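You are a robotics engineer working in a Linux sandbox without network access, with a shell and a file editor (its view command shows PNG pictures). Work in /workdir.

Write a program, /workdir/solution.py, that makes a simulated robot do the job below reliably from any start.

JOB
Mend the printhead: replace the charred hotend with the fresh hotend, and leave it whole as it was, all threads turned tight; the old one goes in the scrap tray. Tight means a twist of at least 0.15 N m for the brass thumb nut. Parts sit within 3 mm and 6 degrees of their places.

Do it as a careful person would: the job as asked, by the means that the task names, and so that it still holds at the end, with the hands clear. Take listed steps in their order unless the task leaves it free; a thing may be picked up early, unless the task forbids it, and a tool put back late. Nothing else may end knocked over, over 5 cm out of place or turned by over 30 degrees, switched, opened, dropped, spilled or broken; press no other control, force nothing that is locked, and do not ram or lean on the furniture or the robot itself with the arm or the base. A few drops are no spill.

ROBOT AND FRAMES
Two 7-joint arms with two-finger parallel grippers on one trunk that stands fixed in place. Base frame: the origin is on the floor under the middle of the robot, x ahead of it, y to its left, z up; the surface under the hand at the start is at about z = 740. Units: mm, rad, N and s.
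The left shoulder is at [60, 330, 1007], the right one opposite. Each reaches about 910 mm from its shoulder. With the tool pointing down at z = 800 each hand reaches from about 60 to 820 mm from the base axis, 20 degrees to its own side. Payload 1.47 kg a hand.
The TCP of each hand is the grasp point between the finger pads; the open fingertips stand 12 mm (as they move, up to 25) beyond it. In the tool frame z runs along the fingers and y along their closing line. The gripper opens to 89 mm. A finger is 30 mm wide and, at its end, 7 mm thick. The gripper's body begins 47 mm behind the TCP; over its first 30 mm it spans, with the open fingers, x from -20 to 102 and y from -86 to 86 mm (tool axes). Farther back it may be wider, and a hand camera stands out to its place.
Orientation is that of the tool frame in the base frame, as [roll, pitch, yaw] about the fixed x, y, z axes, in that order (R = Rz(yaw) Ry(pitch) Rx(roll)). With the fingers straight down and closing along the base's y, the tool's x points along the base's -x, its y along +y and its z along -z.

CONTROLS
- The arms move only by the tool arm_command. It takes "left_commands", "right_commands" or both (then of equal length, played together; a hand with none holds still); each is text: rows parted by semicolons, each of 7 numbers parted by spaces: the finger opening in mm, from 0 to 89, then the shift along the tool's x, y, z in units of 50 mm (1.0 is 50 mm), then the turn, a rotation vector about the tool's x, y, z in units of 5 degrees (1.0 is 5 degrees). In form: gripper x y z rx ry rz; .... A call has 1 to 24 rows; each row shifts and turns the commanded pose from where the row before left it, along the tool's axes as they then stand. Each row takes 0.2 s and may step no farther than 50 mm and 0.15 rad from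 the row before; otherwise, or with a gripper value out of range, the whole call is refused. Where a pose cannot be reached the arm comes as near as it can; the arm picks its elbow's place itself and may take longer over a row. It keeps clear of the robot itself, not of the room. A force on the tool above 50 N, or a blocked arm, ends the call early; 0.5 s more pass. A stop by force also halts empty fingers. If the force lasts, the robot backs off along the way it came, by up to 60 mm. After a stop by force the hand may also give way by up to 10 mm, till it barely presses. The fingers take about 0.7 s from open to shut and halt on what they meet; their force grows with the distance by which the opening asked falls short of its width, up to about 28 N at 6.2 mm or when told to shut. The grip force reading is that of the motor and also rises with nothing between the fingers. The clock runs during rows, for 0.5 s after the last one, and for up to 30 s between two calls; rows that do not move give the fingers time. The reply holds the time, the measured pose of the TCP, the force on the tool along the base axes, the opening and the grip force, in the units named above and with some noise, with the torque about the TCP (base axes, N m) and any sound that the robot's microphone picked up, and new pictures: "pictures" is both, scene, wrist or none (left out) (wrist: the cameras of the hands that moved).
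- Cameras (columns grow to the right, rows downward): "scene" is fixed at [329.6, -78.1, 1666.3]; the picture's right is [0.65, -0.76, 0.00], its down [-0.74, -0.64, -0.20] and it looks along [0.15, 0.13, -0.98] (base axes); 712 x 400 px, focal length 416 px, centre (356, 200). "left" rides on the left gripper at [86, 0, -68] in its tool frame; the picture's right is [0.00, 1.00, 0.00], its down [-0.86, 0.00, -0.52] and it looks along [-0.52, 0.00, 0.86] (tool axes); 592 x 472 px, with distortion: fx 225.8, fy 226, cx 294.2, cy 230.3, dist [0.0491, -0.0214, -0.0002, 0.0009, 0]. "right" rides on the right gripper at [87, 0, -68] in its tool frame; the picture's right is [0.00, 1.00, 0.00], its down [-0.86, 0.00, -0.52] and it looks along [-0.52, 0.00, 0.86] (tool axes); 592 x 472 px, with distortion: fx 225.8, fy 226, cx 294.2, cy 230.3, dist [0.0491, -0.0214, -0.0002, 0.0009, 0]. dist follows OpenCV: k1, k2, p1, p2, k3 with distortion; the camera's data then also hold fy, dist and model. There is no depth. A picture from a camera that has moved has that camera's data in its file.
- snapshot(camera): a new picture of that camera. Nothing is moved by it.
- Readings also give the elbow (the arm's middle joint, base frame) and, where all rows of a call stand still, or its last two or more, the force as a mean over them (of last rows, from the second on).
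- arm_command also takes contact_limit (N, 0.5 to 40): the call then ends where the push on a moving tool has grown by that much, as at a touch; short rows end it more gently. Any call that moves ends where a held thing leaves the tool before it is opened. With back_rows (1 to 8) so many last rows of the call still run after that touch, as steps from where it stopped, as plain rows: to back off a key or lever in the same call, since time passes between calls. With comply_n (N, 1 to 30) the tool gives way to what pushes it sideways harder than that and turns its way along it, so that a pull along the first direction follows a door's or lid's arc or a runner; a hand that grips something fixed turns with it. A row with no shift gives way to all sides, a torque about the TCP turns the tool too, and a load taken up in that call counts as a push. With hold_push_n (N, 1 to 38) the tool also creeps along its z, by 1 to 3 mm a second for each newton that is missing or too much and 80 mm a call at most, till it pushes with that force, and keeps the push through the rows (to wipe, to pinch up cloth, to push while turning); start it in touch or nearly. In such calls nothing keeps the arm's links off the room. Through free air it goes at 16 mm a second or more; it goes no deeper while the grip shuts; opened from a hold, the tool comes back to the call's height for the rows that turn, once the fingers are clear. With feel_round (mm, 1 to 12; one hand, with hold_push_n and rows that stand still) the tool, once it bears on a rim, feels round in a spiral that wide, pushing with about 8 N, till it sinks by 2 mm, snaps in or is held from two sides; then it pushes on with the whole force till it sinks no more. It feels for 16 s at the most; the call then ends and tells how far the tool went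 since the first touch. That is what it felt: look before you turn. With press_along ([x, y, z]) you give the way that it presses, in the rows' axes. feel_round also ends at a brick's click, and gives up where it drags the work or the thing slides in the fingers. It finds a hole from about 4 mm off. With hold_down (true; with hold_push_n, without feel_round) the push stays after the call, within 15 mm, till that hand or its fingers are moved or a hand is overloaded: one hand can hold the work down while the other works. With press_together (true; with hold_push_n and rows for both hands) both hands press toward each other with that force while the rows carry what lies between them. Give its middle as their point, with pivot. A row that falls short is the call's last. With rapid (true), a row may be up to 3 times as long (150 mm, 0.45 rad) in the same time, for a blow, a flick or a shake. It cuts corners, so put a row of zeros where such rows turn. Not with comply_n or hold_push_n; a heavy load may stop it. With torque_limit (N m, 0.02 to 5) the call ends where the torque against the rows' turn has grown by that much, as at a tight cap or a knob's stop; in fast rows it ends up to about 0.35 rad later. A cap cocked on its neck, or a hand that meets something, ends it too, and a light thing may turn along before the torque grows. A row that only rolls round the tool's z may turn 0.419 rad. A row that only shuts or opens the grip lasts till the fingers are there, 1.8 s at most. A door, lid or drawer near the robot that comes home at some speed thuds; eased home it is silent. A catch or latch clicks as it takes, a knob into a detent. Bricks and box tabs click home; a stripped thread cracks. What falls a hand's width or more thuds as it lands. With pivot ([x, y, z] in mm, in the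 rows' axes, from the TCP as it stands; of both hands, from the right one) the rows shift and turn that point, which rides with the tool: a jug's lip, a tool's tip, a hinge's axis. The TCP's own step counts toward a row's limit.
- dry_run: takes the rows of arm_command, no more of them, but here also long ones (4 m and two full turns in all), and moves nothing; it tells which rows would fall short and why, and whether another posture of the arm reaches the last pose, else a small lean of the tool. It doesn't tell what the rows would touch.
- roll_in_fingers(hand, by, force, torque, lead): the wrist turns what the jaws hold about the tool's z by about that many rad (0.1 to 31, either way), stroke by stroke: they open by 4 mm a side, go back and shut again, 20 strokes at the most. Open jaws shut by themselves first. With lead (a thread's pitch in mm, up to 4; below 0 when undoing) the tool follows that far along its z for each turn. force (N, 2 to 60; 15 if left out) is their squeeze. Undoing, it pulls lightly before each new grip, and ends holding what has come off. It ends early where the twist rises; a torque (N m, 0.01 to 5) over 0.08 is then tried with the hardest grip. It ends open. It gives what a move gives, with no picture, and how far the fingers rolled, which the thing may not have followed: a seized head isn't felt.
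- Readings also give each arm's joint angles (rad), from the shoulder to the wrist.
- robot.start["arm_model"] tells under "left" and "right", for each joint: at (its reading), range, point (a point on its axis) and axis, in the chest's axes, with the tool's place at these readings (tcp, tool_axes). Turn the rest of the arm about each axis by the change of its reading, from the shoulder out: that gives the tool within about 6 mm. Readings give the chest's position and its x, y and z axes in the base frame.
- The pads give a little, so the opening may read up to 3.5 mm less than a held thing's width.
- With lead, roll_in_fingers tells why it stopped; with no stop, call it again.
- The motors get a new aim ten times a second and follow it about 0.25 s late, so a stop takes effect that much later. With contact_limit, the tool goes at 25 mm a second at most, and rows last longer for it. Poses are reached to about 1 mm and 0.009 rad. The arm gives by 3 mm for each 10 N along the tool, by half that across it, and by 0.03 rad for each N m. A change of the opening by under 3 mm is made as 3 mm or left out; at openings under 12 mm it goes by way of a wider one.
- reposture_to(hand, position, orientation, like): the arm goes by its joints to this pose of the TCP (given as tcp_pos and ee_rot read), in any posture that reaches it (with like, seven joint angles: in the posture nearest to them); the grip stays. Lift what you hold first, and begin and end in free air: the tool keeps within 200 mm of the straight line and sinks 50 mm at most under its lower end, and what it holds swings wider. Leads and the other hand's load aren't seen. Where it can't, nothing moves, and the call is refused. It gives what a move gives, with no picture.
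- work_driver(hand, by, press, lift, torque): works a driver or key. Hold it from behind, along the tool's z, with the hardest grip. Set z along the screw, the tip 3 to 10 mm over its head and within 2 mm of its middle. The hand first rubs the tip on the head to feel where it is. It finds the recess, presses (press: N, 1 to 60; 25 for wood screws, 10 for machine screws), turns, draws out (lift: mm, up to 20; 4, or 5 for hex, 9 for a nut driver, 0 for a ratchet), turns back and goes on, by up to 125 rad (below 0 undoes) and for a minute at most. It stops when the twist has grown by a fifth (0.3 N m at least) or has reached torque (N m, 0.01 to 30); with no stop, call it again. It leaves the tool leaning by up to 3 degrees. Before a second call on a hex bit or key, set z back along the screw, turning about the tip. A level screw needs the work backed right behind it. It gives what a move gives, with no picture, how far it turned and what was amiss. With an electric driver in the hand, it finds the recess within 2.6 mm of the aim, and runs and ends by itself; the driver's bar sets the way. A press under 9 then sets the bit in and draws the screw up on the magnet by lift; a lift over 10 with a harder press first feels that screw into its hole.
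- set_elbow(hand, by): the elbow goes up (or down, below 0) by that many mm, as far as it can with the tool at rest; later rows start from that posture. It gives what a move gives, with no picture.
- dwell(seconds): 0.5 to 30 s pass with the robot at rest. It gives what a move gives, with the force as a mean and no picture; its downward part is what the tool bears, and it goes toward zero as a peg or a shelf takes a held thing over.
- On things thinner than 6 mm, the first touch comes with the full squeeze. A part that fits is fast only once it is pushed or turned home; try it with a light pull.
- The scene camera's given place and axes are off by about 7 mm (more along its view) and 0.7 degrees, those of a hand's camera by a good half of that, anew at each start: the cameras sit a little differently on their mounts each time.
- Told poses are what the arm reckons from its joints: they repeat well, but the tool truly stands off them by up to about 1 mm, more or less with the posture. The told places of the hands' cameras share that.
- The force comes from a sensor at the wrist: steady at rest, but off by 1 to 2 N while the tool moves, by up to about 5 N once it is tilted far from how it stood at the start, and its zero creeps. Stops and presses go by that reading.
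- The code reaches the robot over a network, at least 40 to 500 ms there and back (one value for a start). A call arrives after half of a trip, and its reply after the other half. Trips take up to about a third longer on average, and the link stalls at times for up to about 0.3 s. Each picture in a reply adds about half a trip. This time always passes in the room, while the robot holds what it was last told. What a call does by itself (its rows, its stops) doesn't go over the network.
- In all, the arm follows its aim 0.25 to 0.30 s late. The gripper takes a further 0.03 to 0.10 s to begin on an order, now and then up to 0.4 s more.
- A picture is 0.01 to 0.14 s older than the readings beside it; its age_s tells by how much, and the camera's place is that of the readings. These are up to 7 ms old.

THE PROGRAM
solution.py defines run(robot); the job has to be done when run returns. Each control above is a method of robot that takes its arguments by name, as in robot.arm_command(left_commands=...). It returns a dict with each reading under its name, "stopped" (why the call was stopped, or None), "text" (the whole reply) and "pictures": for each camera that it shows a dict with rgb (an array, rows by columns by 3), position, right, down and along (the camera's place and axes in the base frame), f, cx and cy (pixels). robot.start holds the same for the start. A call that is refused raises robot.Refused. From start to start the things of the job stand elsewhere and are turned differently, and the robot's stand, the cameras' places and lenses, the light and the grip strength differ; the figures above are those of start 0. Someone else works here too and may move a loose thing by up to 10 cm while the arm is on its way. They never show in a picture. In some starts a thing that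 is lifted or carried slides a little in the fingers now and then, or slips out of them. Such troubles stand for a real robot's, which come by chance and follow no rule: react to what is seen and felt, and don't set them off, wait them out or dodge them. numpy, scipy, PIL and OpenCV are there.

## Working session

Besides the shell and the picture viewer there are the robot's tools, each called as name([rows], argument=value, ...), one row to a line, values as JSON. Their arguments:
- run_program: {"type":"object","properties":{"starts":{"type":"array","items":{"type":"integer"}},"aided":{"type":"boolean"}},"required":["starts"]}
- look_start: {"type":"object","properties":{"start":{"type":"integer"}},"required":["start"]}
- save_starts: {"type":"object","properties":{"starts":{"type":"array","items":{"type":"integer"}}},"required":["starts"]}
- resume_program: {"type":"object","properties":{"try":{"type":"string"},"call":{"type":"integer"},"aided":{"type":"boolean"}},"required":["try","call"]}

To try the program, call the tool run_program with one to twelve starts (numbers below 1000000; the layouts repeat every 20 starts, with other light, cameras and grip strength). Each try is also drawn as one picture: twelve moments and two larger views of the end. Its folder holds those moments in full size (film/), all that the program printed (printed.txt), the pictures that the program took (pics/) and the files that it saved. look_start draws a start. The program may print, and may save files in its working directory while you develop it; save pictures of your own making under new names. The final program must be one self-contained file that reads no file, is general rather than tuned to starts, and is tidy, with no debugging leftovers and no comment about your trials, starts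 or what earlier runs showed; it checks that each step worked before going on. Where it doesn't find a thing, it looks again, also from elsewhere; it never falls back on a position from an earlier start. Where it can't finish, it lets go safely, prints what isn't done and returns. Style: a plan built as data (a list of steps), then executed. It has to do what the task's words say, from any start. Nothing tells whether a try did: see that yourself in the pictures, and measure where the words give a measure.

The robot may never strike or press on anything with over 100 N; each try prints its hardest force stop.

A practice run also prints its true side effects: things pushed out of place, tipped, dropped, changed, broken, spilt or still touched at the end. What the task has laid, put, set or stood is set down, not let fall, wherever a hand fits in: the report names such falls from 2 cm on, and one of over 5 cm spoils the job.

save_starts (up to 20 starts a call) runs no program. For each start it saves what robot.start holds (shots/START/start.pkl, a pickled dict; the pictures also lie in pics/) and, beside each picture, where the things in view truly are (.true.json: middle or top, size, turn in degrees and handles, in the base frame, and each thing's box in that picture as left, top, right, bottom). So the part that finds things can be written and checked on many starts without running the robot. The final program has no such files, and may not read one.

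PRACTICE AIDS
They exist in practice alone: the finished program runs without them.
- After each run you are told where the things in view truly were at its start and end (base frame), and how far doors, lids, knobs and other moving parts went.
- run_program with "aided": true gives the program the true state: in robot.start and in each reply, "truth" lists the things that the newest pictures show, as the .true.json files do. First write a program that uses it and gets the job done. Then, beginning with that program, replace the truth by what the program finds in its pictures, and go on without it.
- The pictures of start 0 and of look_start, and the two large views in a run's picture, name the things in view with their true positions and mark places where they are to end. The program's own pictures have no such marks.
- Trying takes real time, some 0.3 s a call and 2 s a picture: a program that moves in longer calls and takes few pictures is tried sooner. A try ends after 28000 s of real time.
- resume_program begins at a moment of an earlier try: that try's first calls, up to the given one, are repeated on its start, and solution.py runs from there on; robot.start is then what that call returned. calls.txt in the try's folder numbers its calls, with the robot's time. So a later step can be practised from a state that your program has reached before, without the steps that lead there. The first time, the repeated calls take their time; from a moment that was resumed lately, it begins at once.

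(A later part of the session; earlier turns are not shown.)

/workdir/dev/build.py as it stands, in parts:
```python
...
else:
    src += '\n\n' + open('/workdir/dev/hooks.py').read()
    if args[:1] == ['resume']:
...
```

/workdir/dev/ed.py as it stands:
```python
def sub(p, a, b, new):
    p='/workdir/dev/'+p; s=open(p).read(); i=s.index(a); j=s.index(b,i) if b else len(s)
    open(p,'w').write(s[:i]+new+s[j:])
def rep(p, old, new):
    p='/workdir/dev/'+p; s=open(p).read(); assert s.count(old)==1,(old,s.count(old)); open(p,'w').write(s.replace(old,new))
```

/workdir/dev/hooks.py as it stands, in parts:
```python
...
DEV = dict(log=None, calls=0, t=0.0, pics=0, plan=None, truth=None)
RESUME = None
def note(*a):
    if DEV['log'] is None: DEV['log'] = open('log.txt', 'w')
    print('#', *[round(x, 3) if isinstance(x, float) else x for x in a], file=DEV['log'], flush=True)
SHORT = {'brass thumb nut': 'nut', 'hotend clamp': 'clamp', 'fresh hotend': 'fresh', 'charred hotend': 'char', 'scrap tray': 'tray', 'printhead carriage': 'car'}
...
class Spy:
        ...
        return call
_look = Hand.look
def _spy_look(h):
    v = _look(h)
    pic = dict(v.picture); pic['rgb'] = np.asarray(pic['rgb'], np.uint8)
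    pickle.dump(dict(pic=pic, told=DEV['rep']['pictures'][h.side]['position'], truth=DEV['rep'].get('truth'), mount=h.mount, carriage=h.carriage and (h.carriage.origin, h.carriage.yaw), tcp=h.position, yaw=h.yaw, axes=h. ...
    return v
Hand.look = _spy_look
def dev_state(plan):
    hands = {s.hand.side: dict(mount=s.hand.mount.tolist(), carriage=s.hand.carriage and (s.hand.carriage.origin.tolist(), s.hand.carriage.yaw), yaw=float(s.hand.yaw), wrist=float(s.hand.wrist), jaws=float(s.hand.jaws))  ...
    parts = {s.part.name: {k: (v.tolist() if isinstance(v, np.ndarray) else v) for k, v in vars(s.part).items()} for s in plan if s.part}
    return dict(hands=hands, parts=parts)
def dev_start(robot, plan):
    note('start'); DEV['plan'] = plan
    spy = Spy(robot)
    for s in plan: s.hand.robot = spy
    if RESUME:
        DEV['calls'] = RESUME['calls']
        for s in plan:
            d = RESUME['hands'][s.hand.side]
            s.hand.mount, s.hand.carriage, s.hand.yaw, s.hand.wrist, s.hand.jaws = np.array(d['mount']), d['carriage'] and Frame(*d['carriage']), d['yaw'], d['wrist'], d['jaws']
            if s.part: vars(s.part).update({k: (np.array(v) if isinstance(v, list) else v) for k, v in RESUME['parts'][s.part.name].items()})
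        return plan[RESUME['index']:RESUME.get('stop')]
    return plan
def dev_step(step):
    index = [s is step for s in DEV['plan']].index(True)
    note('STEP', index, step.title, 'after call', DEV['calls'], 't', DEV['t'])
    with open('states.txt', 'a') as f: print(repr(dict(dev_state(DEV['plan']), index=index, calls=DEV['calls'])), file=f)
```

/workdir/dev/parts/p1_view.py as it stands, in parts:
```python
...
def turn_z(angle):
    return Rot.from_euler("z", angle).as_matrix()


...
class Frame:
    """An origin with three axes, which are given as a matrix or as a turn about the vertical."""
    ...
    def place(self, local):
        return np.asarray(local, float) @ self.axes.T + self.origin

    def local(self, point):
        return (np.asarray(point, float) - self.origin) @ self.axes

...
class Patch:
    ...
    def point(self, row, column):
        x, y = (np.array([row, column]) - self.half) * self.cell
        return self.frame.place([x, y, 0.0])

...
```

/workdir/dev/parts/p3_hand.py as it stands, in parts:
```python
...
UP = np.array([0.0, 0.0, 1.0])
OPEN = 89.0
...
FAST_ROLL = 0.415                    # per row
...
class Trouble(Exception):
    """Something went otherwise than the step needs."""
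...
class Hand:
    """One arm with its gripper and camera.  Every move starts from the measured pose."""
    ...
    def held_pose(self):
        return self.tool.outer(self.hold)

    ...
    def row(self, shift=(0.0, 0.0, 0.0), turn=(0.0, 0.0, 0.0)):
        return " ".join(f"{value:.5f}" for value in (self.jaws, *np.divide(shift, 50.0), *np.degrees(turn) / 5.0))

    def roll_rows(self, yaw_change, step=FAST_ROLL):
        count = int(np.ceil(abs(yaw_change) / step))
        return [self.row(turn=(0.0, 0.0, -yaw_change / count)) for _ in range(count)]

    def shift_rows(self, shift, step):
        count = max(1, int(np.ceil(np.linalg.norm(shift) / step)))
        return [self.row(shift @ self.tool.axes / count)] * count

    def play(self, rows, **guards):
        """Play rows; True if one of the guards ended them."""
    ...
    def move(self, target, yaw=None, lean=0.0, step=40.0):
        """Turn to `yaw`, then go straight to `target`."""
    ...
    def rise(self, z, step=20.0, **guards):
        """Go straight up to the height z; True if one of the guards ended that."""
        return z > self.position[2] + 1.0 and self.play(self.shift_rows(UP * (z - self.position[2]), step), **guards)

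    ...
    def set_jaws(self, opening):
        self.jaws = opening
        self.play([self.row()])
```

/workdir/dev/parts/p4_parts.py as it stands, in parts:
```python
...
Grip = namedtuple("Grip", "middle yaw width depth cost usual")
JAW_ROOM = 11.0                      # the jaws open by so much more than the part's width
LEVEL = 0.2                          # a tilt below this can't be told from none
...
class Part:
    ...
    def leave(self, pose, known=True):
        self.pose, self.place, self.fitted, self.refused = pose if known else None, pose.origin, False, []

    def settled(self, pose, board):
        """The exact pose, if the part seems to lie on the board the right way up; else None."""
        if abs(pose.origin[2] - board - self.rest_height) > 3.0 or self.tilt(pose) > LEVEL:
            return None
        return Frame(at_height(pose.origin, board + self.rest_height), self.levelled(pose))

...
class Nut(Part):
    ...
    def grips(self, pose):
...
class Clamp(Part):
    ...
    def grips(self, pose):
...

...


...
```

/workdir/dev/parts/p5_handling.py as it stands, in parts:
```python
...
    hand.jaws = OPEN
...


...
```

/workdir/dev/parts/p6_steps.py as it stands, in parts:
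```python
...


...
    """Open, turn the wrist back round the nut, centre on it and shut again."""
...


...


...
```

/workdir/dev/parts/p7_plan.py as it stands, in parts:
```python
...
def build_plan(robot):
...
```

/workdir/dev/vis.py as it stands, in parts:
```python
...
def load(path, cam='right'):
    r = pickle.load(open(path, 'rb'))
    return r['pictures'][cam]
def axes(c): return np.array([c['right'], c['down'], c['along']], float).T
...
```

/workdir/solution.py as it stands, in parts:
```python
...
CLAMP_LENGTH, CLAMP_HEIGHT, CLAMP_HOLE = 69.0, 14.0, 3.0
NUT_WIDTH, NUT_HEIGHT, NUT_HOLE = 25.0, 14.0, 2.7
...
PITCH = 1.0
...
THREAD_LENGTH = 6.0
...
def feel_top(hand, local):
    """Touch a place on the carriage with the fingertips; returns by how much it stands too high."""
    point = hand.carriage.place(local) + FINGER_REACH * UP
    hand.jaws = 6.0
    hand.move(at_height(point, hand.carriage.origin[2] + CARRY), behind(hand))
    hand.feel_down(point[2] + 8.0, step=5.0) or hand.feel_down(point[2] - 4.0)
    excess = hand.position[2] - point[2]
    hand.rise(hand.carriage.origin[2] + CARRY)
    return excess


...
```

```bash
    def tilt(self, pose):
        return np.arccos(np.clip(pose.axes[2, 2], -1.0, 1.0))

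    def grips(self, pose):
        slope = abs(pose.axes[2, 0])
        stations = [(x, CLAMP_WIDTH, 4.5, 2.0 + 0.03 * abs(x)) for x in (0, -14, 14, -26, 26, -38, 38)]
        return self.grips_across(pose, stations) + [
            Grip(pose.origin, pose.yaw + turn, CLAMP_LENGTH, 2.3 + CLAMP_LENGTH / 2 * slope, 0.0, True)
            for turn in (-np.pi / 2, np.pi / 2) if slope < 0.12]

    def in_hand(self, view, pose):
        found = [find_spot(view, Frame(pose.origin, pose.yaw).place([x, 0.0, CLAMP_HEIGHT / 2]), CLAMP_HOLE, 2.0, 5.0, redness)
                 for x in (-STUD_Y, STUD_Y)]
        (first, _), (second, _) = found
        if min(score for _, score in found) < 0.6 or abs(np.linalg.norm(second - first) - 2 * STUD_Y) > 3.0:
            return None
        return Frame((first + second - CLAMP_HEIGHT * UP) / 2, np.arctan2(*(second - first)[1::-1]))

    def misalignment(self, held, seat):
        return wrap(seat.yaw - held.yaw, np.pi)


class Hotend(Part):
    least_rating = 0.9
    rest_height, footprint, period = SINK_RADIUS, (104.0, 56.0), 2 * np.pi
    standoff, entry = 0.0, 7.0
    offsets = [np.array([x, 0.0, 0.0]) for x in (0.0, 0.0, 0.7, -0.7, 1.4, -1.4, 2.2, -2.2)]

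    def __init__(self, name, fresh):
        super().__init__(name, hotend_shape(fresh), Frame([SEAT_X, 0.0, SEAT_Z]), (-70.0, -130.0 if fresh else 110.0), not fresh)
        fins = ("fins", -11.5, 17.5)
        self.looks = [("blue", -29.0, -13.5), fins] if fresh else [fins, ("burnt", -36.0, -21.0)]
        self.top = np.array([0.0, 0.0, SEAT_Z + SINK_RADIUS])

    def tilt(self, pose):
        return np.arcsin(min(abs(pose.axes[2, 0]), 1.0))

    def grips(self, pose):
        sink, heater = 2 * SINK_RADIUS, 2 * HEATER_RADIUS
        stations = [(3, sink, 7.0, 2.0), (-10, sink, 7.0, 2.3), (16, sink, 7.0, 2.3), (-20, sink, 7.0, 2.8), (26, sink, 7.0, 2.8),
                    (-29, heater, 6.0, 2.5), (-37, heater, 6.0, 3.0), (38, heater, 6.0, 4.0)]
        return self.grips_across(pose, stations) + [
            Grip(pose.place([x, 0.0, 0.0]), pose.yaw + np.pi, heater, 6.6, cost, True)
            for x, cost in ((-28.0, 0.0), (-33.0, 0.7)) if self.tilt(pose) < LEVEL]

    def in_hand(self, view, pose):
        """The best edges among shifts along and across the axis and turns, then among ever finer ones."""
        best, spans = np.zeros(3), np.array([4.5, 3.0, 0.1])
        for count in (19, 5, 5, 5):
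            trials = best + spans * (np.mgrid[:count, :count, :count].reshape(3, -1).T * 2 / (count - 1) - 1)
            origins = Frame(pose.origin, pose.yaw).place(trials * [1.0, 1.0, 0.0])
            ratings = sharpness([view], self.shape, origins, Rot.from_euler("z", pose.yaw + trials[:, 2:]).as_matrix())
            best, spans = trials[np.argmax(ratings)], spans * 2 / (count - 1)
        note("in hand", best, float(ratings.max()))  #DEV
        return Frame(origins[np.argmax(ratings)], pose.yaw + best[2]) if ratings.max() > 0.3 else None

    def misalignment(self, held, seat):
        return wrap(seat.yaw - held.yaw)


def others(hand, part):
    """The other parts whose poses are known, with these poses."""
    known = [(other, other.whereabouts(hand.carriage)) for other in hand.parts if other is not part]
    return [(other, pose) for other, pose in known if pose]


def twins_of(hand, part):
    """For each look, the points of everything else that has it."""
    twins = {"orange": hand.carriage.place(BLOCK)}
    for other, pose in others(hand, part):
        look = "fins" if isinstance(other, Hotend) else other.looks[0][0]
        twins[look] = np.r_[twins.get(look, np.zeros((0, 3))), pose.place(other.shape.points)]
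    return twins


class Relief:
    """The height of everything known on the bench but one part, widened by a margin."""

    HALF = np.array([300, 560])

    def __init__(self, hand, part, margin):
        self.carriage = hand.carriage
        x, y = np.meshgrid(*[np.arange(-half, half + 1) for half in self.HALF], indexing="ij")
        top = np.full(x.shape, -BOARD_THICKNESS)
        for middle_x, middle_y, length, width, height in FIXTURES:
            top[(np.abs(x - middle_x) <= length) & (np.abs(y - middle_y) <= width) & (top < height)] = height
        loose = np.full(x.shape, -BOARD_THICKNESS)
        for other, pose in others(hand, part):
            points = pose.place(other.shape.points)
            np.maximum.at(loose, self.index(points), points[:, 2] - self.carriage.origin[2])
        self.top = ndimage.maximum_filter(np.maximum(top, ndimage.grey_closing(loose, 5)), 2 * margin + 1)

    def index(self, points):
        cells = np.clip(np.round(self.carriage.local(points)[..., :2]) + self.HALF, 0, 2 * self.HALF)
        return tuple(np.moveaxis(cells.astype(int), -1, 0))

    def clearance(self, points):
        """How far the lowest of the points stands over what is under it."""
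        return float(np.min(points[..., 2] - self.top[self.index(points)]) - self.carriage.origin[2])
E
cat > parts/p5_handling.py <<'E'
# ---------------------------------------------------------------------------
# Looking for, taking, carrying and laying down a part
# ---------------------------------------------------------------------------

CLEAR = 92.0                         # TCP over the board at which the fingers pass over everything
TIPPING_LEAN = np.radians(58.0)      # a part that is laid down leaning by this settles on its next face


def hover(hand, point, yaw, height, beyond=20.0):
    """Go over `point`, with the fingers `beyond` it and so out of the camera's way."""
    board = hand.carriage.origin[2]
    hand.rise(board + CLEAR)
    hand.move(hand.within_reach(at_height(point, board + height) + turn_z(yaw) @ [beyond, 0.0, 0.0]), yaw)


def view_from(hand, point, yaw, height, beyond=20.0):
    hover(hand, point, yaw, height, beyond)
    return hand.look()


def look_round(hand, point, height):
    """Four pictures of `point`, each from another side."""
    hand.jaws = OPEN
    hover(hand, point, hand.yaw, height, 25.0)
    yaws = np.mean(hand.yaw_range()) + np.radians([-135.0, -45.0, 45.0, 135.0])
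    return [view_from(hand, point, yaw, height, 25.0) for yaw in (yaws if hand.wrist * hand.sign < 0 else yaws[::-1])]


def behind(hand):
    """The yaw at which the camera is over the motor and looks at the studs."""
    return hand.facing(hand.carriage.yaw + np.pi)


def update_carriage(hand, view):
    """The carriage has some play in its frame: take its place from the view if that shows it."""
    fit = fit_carriage([view], hand.carriage, hand.mount)
    note("carriage", fit and hand.carriage.local(fit[0].origin), fit and np.degrees(fit[0].yaw))  #DEV
    if fit:
        hand.carriage = fit[0]


def look_at_carriage(hand):
    hand.jaws = OPEN
    update_carriage(hand, view_from(hand, hand.carriage.origin, behind(hand), 105.0))


def sightings(hand, part, view):
    """Places on the bench where the view shows the part's colour, the nearest to its last place first."""
    patch = Patch(view, hand.carriage.place([-60.0, 0.0, 15.0]), (220, 520), 1.5, hand.carriage.yaw)
    look = part.looks[0][0]
    image = evidence(view, hand.carriage, look, twins_of(hand, part).get(look, []))
    mask = ndimage.binary_opening(view.sample(patch.points, image) > 0.1)
    places = [at_height(middle, hand.carriage.origin[2]) for middle, _, _ in blobs(patch, mask, 60, 4000)]
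    near = hand.carriage.place([*part.home, 0.0]) if part.place is None else part.place
    note("sightings", [hand.carriage.local(place)[:2].round().tolist() for place in places])  #DEV
    return sorted(places, key=lambda place: np.linalg.norm(place - near))[:2]


def likely_places(hand, part):
    """Where the part may lie: where it was left, then where looks from more and more places show it."""
    frame = hand.carriage
    if part.pose:
        yield at_height(part.place, frame.origin[2])
    first = frame.place([*part.home, 0.0]) if part.place is None else part.place
    for stand in [first] + [frame.place([x, hand.sign * y, 0.0]) for x, y in ((0, 0), (0, 220), (-90, -110), (90, 60))]:
        hand.jaws = OPEN
        for turn in (0.0, np.pi):
            yield from sightings(hand, part, view_from(hand, stand, hand.facing(frame.yaw + hand.sign * 0.3 + turn), 165.0, 0.0))
    yield from sightings(hand, part, View(hand.robot.snapshot(camera="scene")["pictures"]["scene"]))


def locate(hand, part):
    """Find a loose part's pose; returns the pictures that show it."""
    searched = []
    for place in likely_places(hand, part):
        if sum(np.linalg.norm(place - earlier) < 25.0 for earlier in searched) > 1:
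            continue
        searched.append(place)
        views = look_round(hand, place, CLEAR + 4.0)
        pose, rating = fit_shape(views, hand.carriage, part.shape, part.looks, twins_of(hand, part), place)
        dev_located(hand, part, place, pose, rating)  #DEV
        if rating > part.least_rating:
            if part.place is None or np.linalg.norm(pose.origin - part.place) > 8.0:
                part.refused = []
            part.pose = part.settled(pose, hand.carriage.origin[2]) or pose
            part.place = part.pose.origin
            return views
    part.pose = None
    raise Trouble(f"the {part.name} is not to be seen")


def finger_points(middle, yaw, width, depth):
    """Points under and along the two fingers, from their open place to the part's sides."""
    inner, outer = width / 2 + 2.5, (width + JAW_ROOM) / 2 + 7.0
    profile = [(y, 0.0) for y in np.linspace(inner, outer, 4)] + [(outer + 2.5, 12.0), (outer + 5.0, 24.0), (outer + 12.0, 40.0)]
    local = [[x, sign * y, z - depth] for x in np.linspace(-15.0, 15.0, 11) for sign in (-1, 1) for y, z in profile]
    return Frame(middle, yaw).place(local)


def choose_grip(hand, part, pose, views):
    """The grip with the most room for the fingers, by the relief and by where the views show bare board."""
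    relief, board = Relief(hand, part, 1), hand.carriage.origin[2]
    patches = [Patch(view, at_height(pose.origin, board), 90.0, 1.0) for view in views]
    bare = np.any([bare_board(patch) for patch in patches], axis=0)
    low, high = hand.yaw_range()
    rated = []
    for grip in part.grips(pose):
        yaw = hand.facing(grip.yaw)
        tried = any(np.linalg.norm(grip.middle - other.middle) < 6.0 and abs(wrap(yaw - other.yaw, np.pi)) < 0.3
                    for other in part.refused)
        if abs(wrap(yaw - grip.yaw)) > 0.02 or not hand.reaches(grip.middle):
            continue
        points = finger_points(*grip[:4])
        cost = grip.cost + 0.2 * abs(yaw - hand.yaw) + 12.0 * tried - np.clip(1.5 * relief.clearance(points), -10.0, 3.0)
        if patches:
            tips = points[points[:, 2] < min(points[:, 2].min() + 1.0, board + TRAY_RIM)]
            off_carriage = np.any(np.abs(hand.carriage.local(tips)[:, :2]) > FRAME_HALF + 2.0, axis=1)
            covered = ~bare[tuple(np.round(patches[0].index(tips)).astype(int).T)]
            cost += 14.0 * np.sum(covered & off_carriage) / max(len(tips), 1)
        rated.append((cost, grip._replace(yaw=yaw)))
    if not rated:
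        raise Trouble(f"the {part.name} lies out of reach")
    cost, grip = min(rated, key=lambda item: item[0])
    note("grip", pose.local(grip.middle), np.degrees(wrap(grip.yaw - hand.carriage.yaw)).round(), grip[2:], "cost", float(cost), "clear", relief.clearance(finger_points(*grip[:4])))  #DEV
    return grip


def grasp(hand, part, pose, grip):
    """Come down round the part and shut the fingers on it."""
    opening, board = grip.width + JAW_ROOM, hand.carriage.origin[2]
    point = grip.middle + (finger_reach(grip.width) - grip.depth) * UP
    over = pose.place(part.shape.points)[:, 2].max() - grip.middle[2] + grip.depth
    over = max(over, -Relief(hand, part, 6).clearance(finger_points(*grip[:4]))) + 4.0
    hand.jaws = opening
    if np.linalg.norm((hand.position - point)[:2]) > 5.0 or abs(hand.yaw - grip.yaw) > 0.25:
        hover(hand, point, grip.yaw, max(CLEAR, point[2] + over + 10.0 - board), 0.0)
    hand.line_up(point + over * UP, grip.yaw)
    part.refused.append(grip)
    if hand.feel_down(point[2], step=4.0) and hand.position[2] > point[2] + max(grip.depth - 3.0, 1.0):
        raise Trouble(f"the fingers do not get round the {part.name}")
    hand.set_jaws(0.0)
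    if not -5.0 < hand.opening - grip.width < 7.0:
        hand.set_jaws(opening)
        raise Trouble(f"the fingers did not get the {part.name}")
    hand.load, hand.hold = part, Frame(at_height(point, hand.position[2]), tool_axes(grip.yaw)).inner(pose)


def release(hand):
    part, hand.load = hand.load, None
    part.leave(hand.held_pose())
    hand.set_jaws(min(hand.opening + JAW_ROOM, OPEN))


def load_points(hand):
    """Points of the held part and of the fingertips, in the tool frame."""
    tips = [[x, y * (hand.opening / 2 + 7.0), finger_reach(hand.opening)] for x in (-15, 0, 15) for y in (-1, 1)]
    return np.r_[hand.hold.place(hand.load.shape.points), tips]


def carry(hand, point, yaw):
    """Lift the held part just clear of all that is on the way, turn to `yaw` and bring the TCP over `point`."""
    local, relief, start = load_points(hand), Relief(hand, hand.load, 5), hand.position
    way = [Frame(start, tool_axes(turn)) for turn in np.linspace(hand.yaw, yaw, 40)]
    way += [Frame(place, tool_axes(yaw)) for place in np.linspace(start, at_height(point, start[2]), 80)]
    points = np.array([frame.place(local) for frame in way])
    lift = 6.0 - min(relief.clearance(points), points[..., 2].min() - hand.carriage.origin[2] - TRAY_RIM)
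    if hand.rise(start[2] + lift, step=5.0, contact_limit=8.0):
        hand.play(hand.shift_rows(UP * (start[2] - hand.position[2]), 5.0), contact_limit=12.0)
        name = hand.load.name
        release(hand)
        raise Trouble(f"the {name} is stuck")
    hand.load.fitted = False
    hand.move(at_height(point, start[2] + max(lift, 0.0)), yaw, step=25.0)


def set_down(hand, spot, yaw, lean=0.0):
    """Bring the held part's middle over `spot`, lower it till it stands, and let go."""
    part, axes = hand.load, tool_axes(yaw, lean)
    point = at_height(spot - axes @ hand.hold.origin, spot[2] - (load_points(hand) @ axes.T)[:, 2].min())
    carry(hand, point, yaw)
    if lean:
        hand.move(point + 35.0 * UP, yaw, lean)
    touched = hand.feel_down(point[2] + 5.0, step=5.0) or hand.feel_down(point[2] - 16.0)
    note("set down", touched, float(hand.position[2] - point[2]))  #DEV
    if not touched or hand.position[2] > point[2] + 12.0:
        raise Trouble(f"the {part.name} finds no place to stand")
    release(hand)
    hand.rise(hand.position[2] + 35.0)
    if lean:
        hand.move(at_height(hand.position, spot[2] + CLEAR), yaw)


def free_place(hand, wish, size):
    """A bare place on the board near `wish`, which is in the carriage frame."""
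    frame = hand.carriage
    wish = frame.place([*wish, 0.0])
    for turn in (0.0, np.pi):
        view = view_from(hand, wish, hand.facing(hand.yaw + turn), 165.0, 45.0)
        spot = free_spot(view, wish, size, frame.yaw, hand.reaches)
        note("free place", spot is not None and frame.local(spot))  #DEV
        if spot is not None:
            return spot
    raise Trouble("there is no free place on the board")


def lay_out(hand, part, pose, grip, wish):
    """Move the part to a free place on the board; one that lies there on a wrong face is tipped to the next."""
    lowest = pose.place(part.shape.points)[:, 2].min() - hand.carriage.origin[2]
    tip = part.tilt(pose) > 1.2 and (lowest < 3.0 and grip.width > CLAMP_WIDTH or isinstance(part, Hotend))
    hand.jaws = OPEN
    spot = free_place(hand, (-70.0, hand.sign * 120.0) if tip else wish, np.maximum(part.footprint, 70.0 * tip))
    grasp(hand, part, pose, grip)
    if tip:
        set_down(hand, spot, behind(hand), TIPPING_LEAN)
    else:
        set_down(hand, spot, part.resting_yaw(hand))


def fetch(hand, part):
    """Have the other hand bring a part that lies beyond this one's reach."""
    helper = hand.partner
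    stand_aside(hand)
    try:
        views = locate(helper, part)
        lay_out(helper, part, part.pose, choose_grip(helper, part, part.pose, views), (-100.0, part.home[1]))
    finally:
        let_go(helper)
        stand_aside(helper)


def find_grip(hand, part):
    """The part's pose, in its seat or wherever it lies, and the best grip on it."""
    if part.fitted:
        look_at_carriage(hand)
        pose = part.whereabouts(hand.carriage)
        return pose, choose_grip(hand, part, pose, [])
    views = locate(hand, part)
    if not hand.reaches(part.place) and hand.partner.reaches(part.place):
        fetch(hand, part)
        views = locate(hand, part)
    return part.pose, choose_grip(hand, part, part.pose, views)


def let_go(hand):
    """Lay down what the hand holds, at a free place or else right below, and bring the fingers clear."""
    if hand.load and not hand.load.fitted:
        part = hand.load
        try:
            carry(hand, hand.position, hand.yaw)
            set_down(hand, free_place(hand, (-100.0, part.home[1]), part.footprint), part.resting_yaw(hand))
        except Trouble:
            if hand.load:
                hand.feel_down(hand.carriage.origin[2], step=5.0)
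                release(hand)
    if hand.load or hand.jaws == 0.0 and hand.opening > 6.0:
        hand.load = None
        hand.set_jaws(min(hand.opening + JAW_ROOM, OPEN))
    hand.rise(BOARD_HEIGHT + CLEAR + 5.0)
    hand.move(hand.position)


def stand_aside(hand, _=None):
    hand.rise(BOARD_HEIGHT + 170.0, step=40.0)
    hand.move([400.0, hand.sign * 360.0, 1020.0], hand.facing(hand.sign * np.pi / 2))
E
cat > parts/p6_steps.py <<'E'
# ---------------------------------------------------------------------------
# Steps.  Each begins and ends with an empty hand, and can be begun anew.
# ---------------------------------------------------------------------------

TIGHT = 0.18                         # N m; 0.15 counts as tight


def carriage_guesses(hand):
    """Where the carriage may be: by what is known, then by looks from more and more places."""
    if hand.partner.carriage:
        yield hand.partner.carriage.origin
    yield from guess_carriages(hand.look(), BOARD_HEIGHT)[:2]
    yield from guess_carriages(View(hand.robot.snapshot(camera="scene")["pictures"]["scene"]), BOARD_HEIGHT)[:2]
    for x, y in ((520.0, 0.0), (600.0, hand.sign * 150.0), (400.0, 0.0)):
        hand.move([x, y, 1020.0], hand.facing(hand.sign * 0.2))
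        yield from guess_carriages(hand.look(), BOARD_HEIGHT)[:2]


def feel_top(hand, part, search=4.0):
    """Touch the top of a fitted part with the fingertips; returns by how much it stands too high."""
    hand.jaws = 12.0
    point = hand.carriage.place(part.top) + finger_reach(hand.jaws) * UP
    hover(hand, point, hand.facing(hand.carriage.yaw, np.pi), max(CLEAR, part.top[2] + 36.0 + search), 0.0)
    touched = hand.feel_down(point[2] + search, step=5.0) or hand.feel_down(point[2] - search)
    excess = hand.position[2] - point[2]
    note("top", part.name, touched, float(excess))  #DEV
    hand.rise(hand.position[2] + 15.0)
    if not touched:
        raise Trouble(f"the {part.name} is not felt in its place")
    return excess


def survey(hand, nut):
    """Find the carriage, learn how this hand's camera sits, and feel the carriage's height."""
    hand.jaws, hand.mount = OPEN, np.zeros(6)
    hand.rise(BOARD_HEIGHT + 170.0)
    for guess in carriage_guesses(hand):
        hand.move(hand.within_reach(guess + [15.0, 0.0, 170.0]), hand.facing(hand.sign * 0.2))
        hand.carriage = search_carriage(hand.look(), guess)
        if hand.carriage:
            break
    else:
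        raise Trouble("the carriage is not to be seen")
    views = look_round(hand, hand.carriage.place([15.0, 0.0, 0.0]), 102.0)
    for felt in (False, True):
        fit = fit_carriage(views, hand.carriage, hand.mount, calibrate=True, with_nuts=True)
        if fit is None:
            raise Trouble("the pictures of the carriage do not agree")
        hand.carriage, hand.mount = fit
        if not felt:
            hand.carriage.origin[2] += feel_top(hand, nut, 14.0)


def nut_grip(hand, nut, yaw):
    """The nut's pose on its stud, and the grip for turning it."""
    pose = hand.carriage.outer(nut.seat)
    pose.origin[2] += min(nut.backed, THREAD_LENGTH)
    return pose, Grip(pose.origin, yaw, NUT_WIDTH, 3.6, 0.0, True)


def regrip_nut(hand, nut, yaw):
    """Open, turn the wrist back round the nut, centre on it and shut again."""
    pose, grip = nut_grip(hand, nut, yaw)
    point = grip.middle + (finger_reach(grip.width) - grip.depth) * UP
    hand.load, hand.jaws = None, grip.width + JAW_ROOM
    hand.play([hand.row()] + hand.roll_rows(yaw - hand.yaw))
    hand.move(hand.position + (point - hand.position) * [0.5, 0.5, 1.0])
    hand.set_jaws(0.0)
    if abs(hand.opening - NUT_WIDTH) > 3.0:
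        raise Trouble(f"the fingers are not on the {nut.name}")
    hand.load, hand.hold = nut, Frame(at_height(point, hand.position[2]), hand.tool.axes).inner(pose)


def wrist_span(hand, nut):
    """Go over the nut; returns the least and the greatest yaw there."""
    hand.jaws = NUT_WIDTH + JAW_ROOM
    hover(hand, hand.carriage.place(nut.top), hand.yaw, CLEAR + 14.0, 0.0)
    return hand.yaw_range()


def comes_free(hand):
    """Pull lightly on the held nut; True if it follows."""
    height = hand.position[2]
    hand.play(hand.shift_rows(3.5 * UP, 3.5) + [hand.row()])
    return hand.position[2] - height > 2.0


def unscrew(hand, nut):
    """Turn the nut back stroke by stroke; ends holding it, free of the thread but still on its stud."""
    look_at_carriage(hand)
    low, high = wrist_span(hand, nut)
    grasp(hand, nut, *nut_grip(hand, nut, low))
    for _ in range(12):
        hand.play(hand.roll_rows(high - hand.yaw))
        nut.backed += PITCH * (high - low) / (2 * np.pi)
        if nut.backed > THREAD_LENGTH - 0.5 and comes_free(hand):
            yaw = high - (high - nut.resting_yaw(hand)) % np.pi
            hand.play(hand.roll_rows(yaw - hand.yaw))
            nut.fitted = False
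            return yaw
        regrip_nut(hand, nut, low)
    raise Trouble(f"the {nut.name} does not come off")


def lies_clear(hand, part):
    """Whether a loose part lies on the bench beside the carriage."""
    points = hand.carriage.local(part.pose.place(part.shape.points))
    return points[:, 2].min() < 3.0 and np.all(np.any(np.abs(points[:, :2]) > FRAME_HALF, axis=1))


def take_off(hand, part):
    """Take a nut or the clamp off the printhead and lay it on the board."""
    if part.fitted and isinstance(part, Nut):
        hand.jaws = OPEN
        spot = free_place(hand, part.home, part.footprint)
        set_down(hand, spot, unscrew(hand, part))
        return
    pose, grip = find_grip(hand, part)
    if part.fitted or not lies_clear(hand, part):
        lay_out(hand, part, pose, grip, part.home)


def look_for_tray(hand):
    frame, hand.jaws = hand.carriage, OPEN
    for y, turn in ((130.0, np.pi), (220.0, 0.0), (0.0, np.pi), (-60.0, 0.0)):
        tray = find_tray(view_from(hand, frame.place([0.0, y, 0.0]), hand.facing(frame.yaw + turn), 190.0, 0.0), frame)
        if tray:
            return tray
    raise Trouble("the scrap tray is not to be seen")


def scrap(hand, hotend):
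    """Lay the hotend in the scrap tray, and see that it lies there."""
    for _ in range(3):
        tray = look_for_tray(hand)
        pose, grip = find_grip(hand, hotend)
        points = tray.local(pose.place(hotend.shape.points))
        if np.all(np.abs(points[:, :2]) < TRAY_SIZE / 2 + 2.0) and points[:, 2].min() < TRAY_FLOOR + 4.0:
            return
        from_seat = hotend.fitted
        grasp(hand, hotend, pose, grip)
        if from_seat:
            carry(hand, hand.position - hand.carriage.axes @ [22.0, 0.0, 0.0], hand.yaw)
        yaw = hand.facing(hand.yaw + tray.yaw - hand.held_pose().yaw, np.pi)
        set_down(hand, tray.place([0.0, 0.0, TRAY_FLOOR]), yaw)
    raise Trouble(f"the {hotend.name} does not stay in the tray")


def take_for_fitting(hand, part):
    """Take the part in its usual grip; if it does not lie right for that, lay it out anew first."""
    for _ in range(6):
        pose, grip = find_grip(hand, part)
        if grip.usual and part.settled(pose, hand.carriage.origin[2]):
            return grasp(hand, part, pose, grip)
        lay_out(hand, part, pose, grip, part.home)
    raise Trouble(f"the {part.name} does not come to lie right")


def insert(hand, part):
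    """Measure how the part sits in the fingers and lower it into its seat; where it catches, try a little aside."""
    view = hand.look()
    update_carriage(hand, view)
    expected = hand.held_pose()
    held = part.in_hand(view, expected)
    if held is None:
        raise Trouble(f"the {part.name} sits askew in the fingers")
    note("held", part.name, (held.origin - expected.origin) @ turn_z(hand.yaw))  #DEV
    seat = hand.carriage.outer(part.seat)
    turn = part.misalignment(held, seat)
    point, yaw = seat.origin + part.standoff * UP + turn_z(turn) @ (hand.position - held.origin), hand.yaw + turn
    carry(hand, point, yaw)
    for offset in part.offsets:
        hand.line_up(point + hand.carriage.axes @ offset + (part.entry + 2.0) * UP, yaw)
        touched = hand.feel_down(point[2] - 4.0, step=1.5)
        note("insert", part.name, offset, touched, (hand.position - point) @ turn_z(yaw))  #DEV
        if touched and hand.position[2] < point[2] + 2.5:
            return
        hand.rise(point[2] + part.entry + 4.0)
    raise Trouble(f"the {part.name} does not go into its place")


def fit(hand, part):
    """Put a loose part in its place: a nut on the start of its thread, the others fully home."""
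    look_at_carriage(hand)
    take_for_fitting(hand, part)
    seat, yaw = hand.carriage.outer(part.seat), behind(hand)
    point = seat.origin - tool_axes(yaw) @ hand.hold.origin
    if isinstance(part, Hotend):
        carry(hand, point - hand.carriage.axes @ [22.0, 0.0, 0.0], yaw)
    carry(hand, point, yaw)
    insert(hand, part)
    release(hand)
    if isinstance(part, Nut):
        part.backed = THREAD_LENGTH
    elif feel_top(hand, part) > 1.8:
        raise Trouble(f"the {part.name} stands too high")
    part.fitted = True


def run_down(hand, nut, low, high):
    """Turn the nut on stroke by stroke; True once it meets its seat."""
    while nut.backed > -3.0:
        regrip_nut(hand, nut, high)
        hand.play(hand.shift_rows(-1.2 * UP, 2.0))
        met = hand.play(hand.roll_rows(low - high, FAST_ROLL if nut.backed > 1.2 else 0.14), torque_limit=0.08)
        nut.backed -= PITCH * (high - hand.yaw) / (2 * np.pi)
        if met:
            note("seated with backed", float(nut.backed))  #DEV
            return True
    return False


def screw_on(hand, nut):
    """Put the nut on its stud, run it down and turn it tight."""
    if nut.fitted:
        look_at_carriage(hand)
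        grasp(hand, nut, *nut_grip(hand, nut, wrist_span(hand, nut)[1]))
    else:
        fit(hand, nut)
    low, high = hand.yaw_range()
    if not run_down(hand, nut, low, high):
        release(hand)
        raise Trouble(f"the {nut.name} does not take the thread")
    nut.backed = 0.0
    regrip_nut(hand, nut, (low + high) / 2 + 0.6)
    idle, twist = hand.twist, 0.0
    for _ in range(14):
        hand.play(hand.roll_rows(-0.08) + [hand.row()])
        twist = max(twist, abs(hand.twist - idle))
    note("twist", float(twist))  #DEV
    hand.load = None
    hand.set_jaws(NUT_WIDTH + JAW_ROOM)
    hand.rise(hand.position[2] + 22.0)
    nut.backed = feel_top(hand, nut, 8.0)
    if nut.backed > 1.8:
        take_off(hand, nut)
        raise Trouble(f"the {nut.name} sticks before it is home")
    if twist < TIGHT:
        raise Trouble(f"the {nut.name} is not tight")
E
cat > parts/p7_plan.py <<'E'
# ---------------------------------------------------------------------------
# The plan
# ---------------------------------------------------------------------------

Step = namedtuple("Step", "title action hand part")
ATTEMPTS = 8


def build_plan(robot):
    left_nut, right_nut = Nut("left thumb nut", STUD_Y), Nut("right thumb nut", -STUD_Y)
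    clamp, charred, fresh = Clamp("clamp"), Hotend("charred hotend", fresh=False), Hotend("fresh hotend", fresh=True)
    left, right = (Hand(robot, side, [left_nut, right_nut, clamp, charred, fresh]) for side in ("left", "right"))
    left.partner, right.partner = right, left
    return [
        Step("clear the right hand", stand_aside, right, None),
        Step("find the printhead with the left hand", survey, left, left_nut),
        Step("clear the left hand", stand_aside, left, None),
        Step("find the printhead with the right hand", survey, right, right_nut),
        Step("take off the right thumb nut", take_off, right, right_nut),
        Step("clear the right hand", stand_aside, right, None),
        Step("take off the left thumb nut", take_off, left, left_nut),
        Step("take off the clamp", take_off, left, clamp),
        Step("lay the charred hotend in the scrap tray", scrap, left, charred),
        Step("clear the left hand", stand_aside, left, None),
        Step("seat the fresh hotend", fit, right, fresh),
        Step("put the clamp back", fit, right, clamp),
        Step("screw the right thumb nut on tight", screw_on, right, right_nut),
        Step("clear the right hand", stand_aside, right, None),
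        Step("screw the left thumb nut on tight", screw_on, left, left_nut),
        Step("clear the left hand", stand_aside, left, None),
    ]


def carry_out(robot, step):
    """Do a step, anew after each trouble; True once it has worked."""
    for _ in range(ATTEMPTS):
        try:
            let_go(step.hand) if _ else None
            step.action(step.hand, step.part)
            return True
        except (Trouble, robot.Refused) as trouble:
            print(f"{step.title}: {trouble}")
            note("TROUBLE", trouble)  #DEV
    return False


def run(robot):
    plan = build_plan(robot)
    plan = dev_start(robot, plan)  #DEV
    for number, step in enumerate(plan):
        dev_step(step)  #DEV
        if not carry_out(robot, step):
            print("Not done: " + "; ".join(later.title for later in plan[number:] if later.part))
            return
    print("The printhead is mended.")
E
python3 - <<'E'
import sys; sys.path.insert(0,'/workdir/dev')
from ed import sub, rep
sub('parts/p2b_find.py','def free_spot(',None,'''def free_spot(view, wish, size, yaw, allowed):
    """The allowed place nearest to `wish` where a rectangle of that size and yaw lies on bare board, or None."""
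    patch = Patch(view, wish, 110.0 + np.array(size) / 2, 1.5, yaw)
    fits = ndimage.minimum_filter(bare_board(patch), [int(side / patch.cell) | 1 for side in size], mode="constant")
    places = patch.points[fits]
    return next(filter(allowed, places[np.argsort(np.linalg.norm(places - wish, axis=-1))]), None)
''')
E
cat parts/p2b_find.py | head -30
```

```text
def ring(middle, radius, count=36):
    angles = np.linspace(0, 2 * np.pi, count, endpoint=False)
    return middle + radius * np.stack([np.cos(angles), np.sin(angles), 0 * angles], -1)


def find_tray(view, carriage):
    """The scrap tray's frame on the board with x along its length, or None."""
    patch = Patch(view, carriage.place([0.0, 0.0, TRAY_RIM]), (260, 520), 2.0)
    mask = ndimage.binary_fill_holes(ndimage.binary_closing(colour_mask(patch.rgb, "red"), iterations=3))
    for _, _, points in blobs(patch, mask, 6000, 24000):
        middle, sides, angle = cv2.minAreaRect(points[:, :2].astype(np.float32))
        if np.all(np.abs(np.sort(sides) - np.sort(TRAY_SIZE) - 8.0) < 18.0):
            return Frame([*middle, carriage.origin[2]], np.radians(angle + (90.0 if sides[1] > sides[0] else 0.0)))
    return None


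def bare_board(patch):
    """Which cells of a patch at the board's height show nothing but the smooth, even board."""
    board = colour_mask(patch.rgb, "board") & patch.seen
    if board.sum() < 100:
        return board
    usual = np.median(patch.rgb[board], axis=0)
    light = grey(patch.rgb) / usual.mean()
    tint = np.linalg.norm(patch.rgb / np.maximum(light, 0.01)[..., None] - usual, axis=-1) / usual.mean()
    rough = ndimage.morphological_gradient(ndimage.gaussian_filter(light, 0.6), 3) > 0.2
    covered = ndimage.binary_closing(rough | (light < 0.45) | (light > 1.7) | (tint > 0.25), np.ones((5, 5)))
    labels, _ = ndimage.label(patch.seen & ~covered)
    return (labels > 0) & (np.bincount(labels.ravel())[labels] * patch.cell ** 2 > 2500)
```

```bash
cd /workdir/dev; python3 - <<'E'
import sys; sys.path.insert(0,'/workdir/dev')
from ed import sub, rep
rep('parts/p4_parts.py','''            Grip(pose.origin, pose.yaw + turn, CLAMP_LENGTH, 2.3 + CLAMP_LENGTH / 2 * slope, 0.0, True)
            for turn in (-np.pi / 2, np.pi / 2) if slope < 0.12]''','''            Grip(pose.origin, pose.yaw + side * np.pi / 2, CLAMP_LENGTH, 2.3 + CLAMP_LENGTH / 2 * slope,
                 4.0 * max(-side * pose.axes[2, 1], 0.0), True) for side in (-1, 1) if slope < 0.12]''')
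rep('parts/p4_parts.py','''    def grips(self, pose):
        slope =''','''    def grips(self, pose):
        """Across the bar or by its ends; if it lies on its side, from where a lean brings its top up."""
        slope =''')
rep('parts/p4_parts.py','''    def settled(self, pose, board):''','''    def seen_at(self, pose, carriage):
        if self.place is None or np.linalg.norm(pose.origin - self.place) > 8.0:
            self.refused = []
        self.pose = self.settled(pose, carriage.origin[2]) or pose
        self.place = self.pose.origin

    def settled(self, pose, board):''')
rep('parts/p4_parts.py','''    def tilt(self, pose):
        return np.arccos(min(abs(pose.axes[2, 0]), 1.0))
''','''    def seen_at(self, pose, carriage):
        super().seen_at(pose, carriage)
        offset = carriage.local(pose.origin) - self.seat.origin
        if np.linalg.norm(offset[:2]) < 2.5 and -2.0 < offset[2] < THREAD_LENGTH + 2.0 and self.tilt(pose) < LEVEL:
            self.fitted, self.backed = True, offset[2]

    def tilt(self, pose):
        return np.arccos(min(abs(pose.axes[2, 0]), 1.0))
''')
rep('parts/p5_handling.py','''            if part.place is None or np.linalg.norm(pose.origin - part.place) > 8.0:
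                part.refused = []
            part.pose = part.settled(pose, hand.carriage.origin[2]) or pose
            part.place = part.pose.origin
''','''            part.seen_at(pose, hand.carriage)
''')
rep('parts/p5_handling.py','''    lowest = pose.place(part.shape.points)[:, 2].min() - hand.carriage.origin[2]
    tip = part.tilt(pose) > 1.2 and (lowest < 3.0 and grip.width > CLAMP_WIDTH or isinstance(part, Hotend))
''','''    tip = part.tilt(pose) > 1.2 and grip.width > CLAMP_WIDTH
''')
rep('parts/p5_handling.py','one that lies there on a wrong face','one that lies on a wrong face')
rep('parts/p5_handling.py','''    if lean:
        hand.move(point + 35.0 * UP, yaw, lean)
''','''    if lean or hand.position[2] > point[2] + 40.0:
        hand.move(point + 30.0 * UP, yaw, lean, step=20.0)
''')
rep('parts/p5_handling.py','[-60.0, 0.0, 15.0]), (220, 520)','[-20.0, 0.0, 15.0]), (180, 480)')
rep('parts/p6_steps.py','hand.jaws = 12.0','hand.jaws = 6.0')
sub('parts/p6_steps.py','def take_off(','def look_for_tray','''def take_off(hand, part):
    """Take a nut or the clamp off the printhead and lay it on the board."""
    pose, grip = find_grip(hand, part)
    if part.fitted and isinstance(part, Nut):
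        spot = free_place(hand, part.home, part.footprint)
        set_down(hand, spot, unscrew(hand, part))
    elif part.fitted or not lies_clear(hand, part):
        lay_out(hand, part, pose, grip, part.home)


''')
rep('parts/p6_steps.py','''    look_at_carriage(hand)
    low, high = wrist_span''','''    low, high = wrist_span''')
sub('parts/p6_steps.py','def take_for_fitting(','def insert','''def take_for_fitting(hand, part):
    """Take the part in its usual grip, after laying it out anew if need be; False if it is found in its place."""
    for _ in range(6):
        pose, grip = find_grip(hand, part)
        if part.fitted:
            return False
        if grip.usual and part.settled(pose, hand.carriage.origin[2]):
            grasp(hand, part, pose, grip)
            return True
        lay_out(hand, part, pose, grip, part.home)
    raise Trouble(f"the {part.name} does not come to lie right")


''')
rep('parts/p6_steps.py','''    take_for_fitting(hand, part)
''','''    if part.fitted or not take_for_fitting(hand, part):
        return
''')
sub('parts/p6_steps.py','def run_down(','    nut.backed = 0.0\n    regrip','''def run_down(hand, nut, low, high):
    """Turn the held nut on stroke by stroke; True once it meets its seat."""
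    while nut.backed > -3.0:
        hand.play(hand.shift_rows(-1.2 * UP, 2.0))
        met = hand.play(hand.roll_rows(low - high, FAST_ROLL if nut.backed > 1.2 else 0.14), torque_limit=0.08)
        nut.backed -= PITCH * (high - hand.yaw) / (2 * np.pi)
        if met:
            note("seated with backed", float(nut.backed))  #DEV
            return True
        regrip_nut(hand, nut, high)
    return False


def screw_on(hand, nut):
    """Put the nut on its stud, run it down and turn it tight."""
    fit(hand, nut)
    low, high = wrist_span(hand, nut)
    grasp(hand, nut, *nut_grip(hand, nut, high))
    seated = run_down(hand, nut, low, high)
''')
sub('parts/p6_steps.py','    nut.backed = 0.0\n    regrip',None,'''    twist = tighten(hand, nut, (low + high) / 2) if seated else 0.0
    hand.load = None
    hand.set_jaws(NUT_WIDTH + JAW_ROOM)
    hand.rise(hand.position[2] + 25.0)
    nut.backed = feel_top(hand, nut, 8.0)
    if nut.backed > 1.8:
        take_off(hand, nut)
        raise Trouble(f"the {nut.name} does not go home on its thread")
    if twist < TIGHT:
        raise Trouble(f"the {nut.name} is not tight")
''')
rep('parts/p6_steps.py','def screw_on(','''def tighten(hand, nut, yaw):
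    """Turn the seated nut on in small steps until the pads ride over its knurl; returns the greatest twist felt."""
    regrip_nut(hand, nut, yaw + 0.6)
    idle, twist = hand.twist, 0.0
    for _ in range(14):
        hand.play(hand.roll_rows(-0.08) + [hand.row()])
        twist = max(twist, abs(hand.twist - idle))
    note("twist", float(twist))  #DEV
    return twist


def screw_on(''')
rep('parts/p6_steps.py','pose.origin[2] += min(nut.backed, THREAD_LENGTH)','pose.origin[2] += np.clip(nut.backed, 0.0, THREAD_LENGTH)')
sub('parts/p7_plan.py','def carry_out(',None,'''def attempt(robot, title, action, *arguments):
    """Do one action; if it meets trouble, say so and return False."""
    try:
        action(*arguments)
    except (Trouble, robot.Refused) as trouble:
        print(f"{title}: {trouble}")
        note("TROUBLE", trouble)  #DEV
        return False
    return True


def carry_out(robot, step):
    """Do a step, anew after each trouble; True once it has worked."""
    for _ in range(ATTEMPTS):
        if attempt(robot, step.title, step.action, step.hand, step.part):
            return True
        attempt(robot, "let go", let_go, step.hand)
    return False


def run(robot):
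    plan = build_plan(robot)
    plan = dev_start(robot, plan)  #DEV
    for number, step in enumerate(plan):
        dev_step(step)  #DEV
        if not carry_out(robot, step):
            attempt(robot, "clear the hand", stand_aside, step.hand)
            print("Not done: " + "; ".join(later.title for later in plan[number:] if later.part))
            return
    print("The printhead is mended.")
''')
rep('parts/p5_handling.py','''    hand.jaws = OPEN
    spot = free_place(hand, (-70''','''    spot = free_place(hand, (-70''')
sub('hooks.py','_look = Hand.look',None,'''_look = Hand.look
def fr_(f): return f and (f.origin.tolist(), f.axes.tolist())
def _spy_look(h):
    v = _look(h); v.number = DEV['calls']
    pic = dict(v.picture); pic['rgb'] = np.asarray(pic['rgb'], np.uint8)
    pickle.dump(dict(pic=pic, truth=DEV['rep'].get('truth'), mount=h.mount, carriage=fr_(h.carriage), tcp=h.position, yaw=h.yaw, axes=h.tool.axes, side=h.side, load=h.load and h.load.name, hold=fr_(h.load and h.hold)), open('v%03d.pkl' % DEV['calls'], 'wb'))
    DEV.setdefault('looks', []).append(DEV['calls'])
    return v
Hand.look = _spy_look
def dev_located(hand, part, place, pose, rating):
    key = {'left thumb nut': 'nut', 'right thumb nut': 'nut', 'clamp': 'clamp', 'fresh hotend': 'fresh', 'charred hotend': 'char'}[part.name]
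    tr = [x for x in DEV['rep'].get('truth') or [] if SHORT.get(x['name']) == key]
    tr = min(tr, key=lambda x: np.linalg.norm(np.array(x['centre']) - (pose.origin if pose else place))) if tr else None
    note('LOCATED', key, pose and hand.carriage.local(pose.origin), pose and 'az %.0f tilt %.0f' % (np.degrees(pose.yaw), np.degrees(part.tilt(pose))), 'rating', rating, tr and pose and ('err', (pose.origin - tr['centre']).round(1).tolist(), tr['yaw'], tr['tilt']))
    with open('located.txt', 'a') as f:
        print(repr(dict(looks=DEV['looks'][-4:], part=part.name, place=place.tolist(), pose=fr_(pose), rating=float(rating), truth=tr, others=[(o.name, fr_(p)) for o, p in others(hand, part)])), file=f)
def dev_state(plan):
    hands = {s.hand.side: {k: getattr(s.hand, k) for k in ('mount', 'carriage', 'yaw', 'wrist', 'jaws')} for s in plan}
    parts = {p.name: {k: getattr(p, k) for k in ('fitted', 'pose', 'place', 'backed') if hasattr(p, k)} for p in plan[0].hand.parts}
    def plain(v): return ('F', fr_(v)) if isinstance(v, Frame) else ('A', v.tolist()) if isinstance(v, np.ndarray) else v if v is None or isinstance(v, bool) else float(v)
    return {n: {a: {k: plain(v) for k, v in d.items()} for a, d in g.items()} for n, g in (('hands', hands), ('parts', parts))}
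def dev_start(robot, plan):
    note('start'); DEV['plan'] = plan
    DEV['rng'] = np.random.default_rng(int(abs(robot.start['left_tcp_pos'][0]) * 10) + DROPS['seed'])
    spy = Spy(robot)
    for s in plan: s.hand.robot = spy
    if RESUME:
        def rich(v): return (Frame(*v[1]) if v[0] == 'F' else np.array(v[1])) if isinstance(v, tuple) else v
        DEV['calls'] = RESUME['calls']
        for s in plan: vars(s.hand).update({k: rich(v) for k, v in RESUME['hands'][s.hand.side].items()})
        for p in plan[0].hand.parts: vars(p).update({k: rich(v) for k, v in RESUME['parts'][p.name].items()})
        return plan[RESUME['index']:RESUME.get('stop')]
    return plan
def dev_step(step):
    index = [s is step for s in DEV['plan']].index(True); DEV['dropped'] = 0
    note('STEP', index, step.title, 'after call', DEV['calls'], 't', DEV['t'])
    with open('states.txt', 'a') as f: print(repr(dict(dev_state(DEV['plan']), index=index, calls=DEV['calls'])), file=f)
# ---- deliberate drops, to practise the recovery ----
DROPS = dict(p=0.0, seed=0, span=(2, 22))
_carry, _play, _grasp, _release = carry, Hand.play, grasp, release
def grasp(hand, part, pose, grip):
    DEV['drop'] = None; DEV['armed'] = True
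    return _grasp(hand, part, pose, grip)
def release(hand):
    DEV['drop'] = None
    return _release(hand)
def carry(hand, point, yaw):
    if DEV.pop('armed', None) and not DEV['dropped'] and DEV['rng'].random() < DROPS['p']:
        DEV['drop'] = int(DEV['rng'].integers(*DROPS['span'])); DEV['dropped'] += 1
    return _carry(hand, point, yaw)
def _drop_play(h, rows, **guards):
    k = DEV.get('drop')
    if k is None or not h.load: return _play(h, rows, **guards)
    if k >= len(rows):
        DEV['drop'] = k - len(rows); return _play(h, rows, **guards)
    DEV['drop'] = None; wide = '%.1f' % min(h.opening + 8, 89)
    rows = rows[:k] + [' '.join([wide] + r.split()[1:]) for r in (rows[k:k + 3] + [h.row()] * 3)[:3]]
    load, h.load = h.load, None
    _play(h, rows, **guards); note('DROPPED', load.name, h.carriage.local(h.position))
    h.load = load; h.rise(h.position[2] + 8) if False else None
    h.load = None; h.jaws = float(wide); h.rise(h.carriage.origin[2] + CLEAR); load.leave(h.held_pose(), known=False)
    raise Trouble('dev drop of the ' + load.name)
Hand.play = _drop_play
''')
E
cat > /tmp/x1.py <<'E'
def run(robot):
    out=open('dry.txt','w')
    for side in ('left','right'):
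        h=Hand(robot,side,[])
        for cx in (440,540,640):
          for (dx,y) in ((-95,0),(-95,130),(-95,250),(60,200)):
            res=[]
            for yd in (180,150,120,90,60):   # direction of the wrist from the TCP, toward the arm's own side
                yaw=h.sign*np.radians(yd); target=np.array([cx+dx,h.sign*y,772.])
                rows=[]; axes=h.tool.axes
                for k in range(3):
                    rows.append(h.row(turn=(0,0,-yaw/3))); axes=axes@turn_z(-yaw/3)
                rows.append(h.row((target+[0,0,40]-h.position)@axes))
                rows.append(h.row(turn=(0,TIPPING_LEAN,0))); axes=axes@Rot.from_euler('y',TIPPING_LEAN).as_matrix()
                rows.append(h.row(np.array([0,0,-40.])@axes))
                r=robot.dry_run(**{side+'_commands':'; '.join(rows)})
                print(side,cx,dx,y,yd,r['text'].replace('\n',' | ')[:330],file=out,flush=True)
E
python3 build.py extra=/tmp/x1.py
```

```text
1568 lines
```

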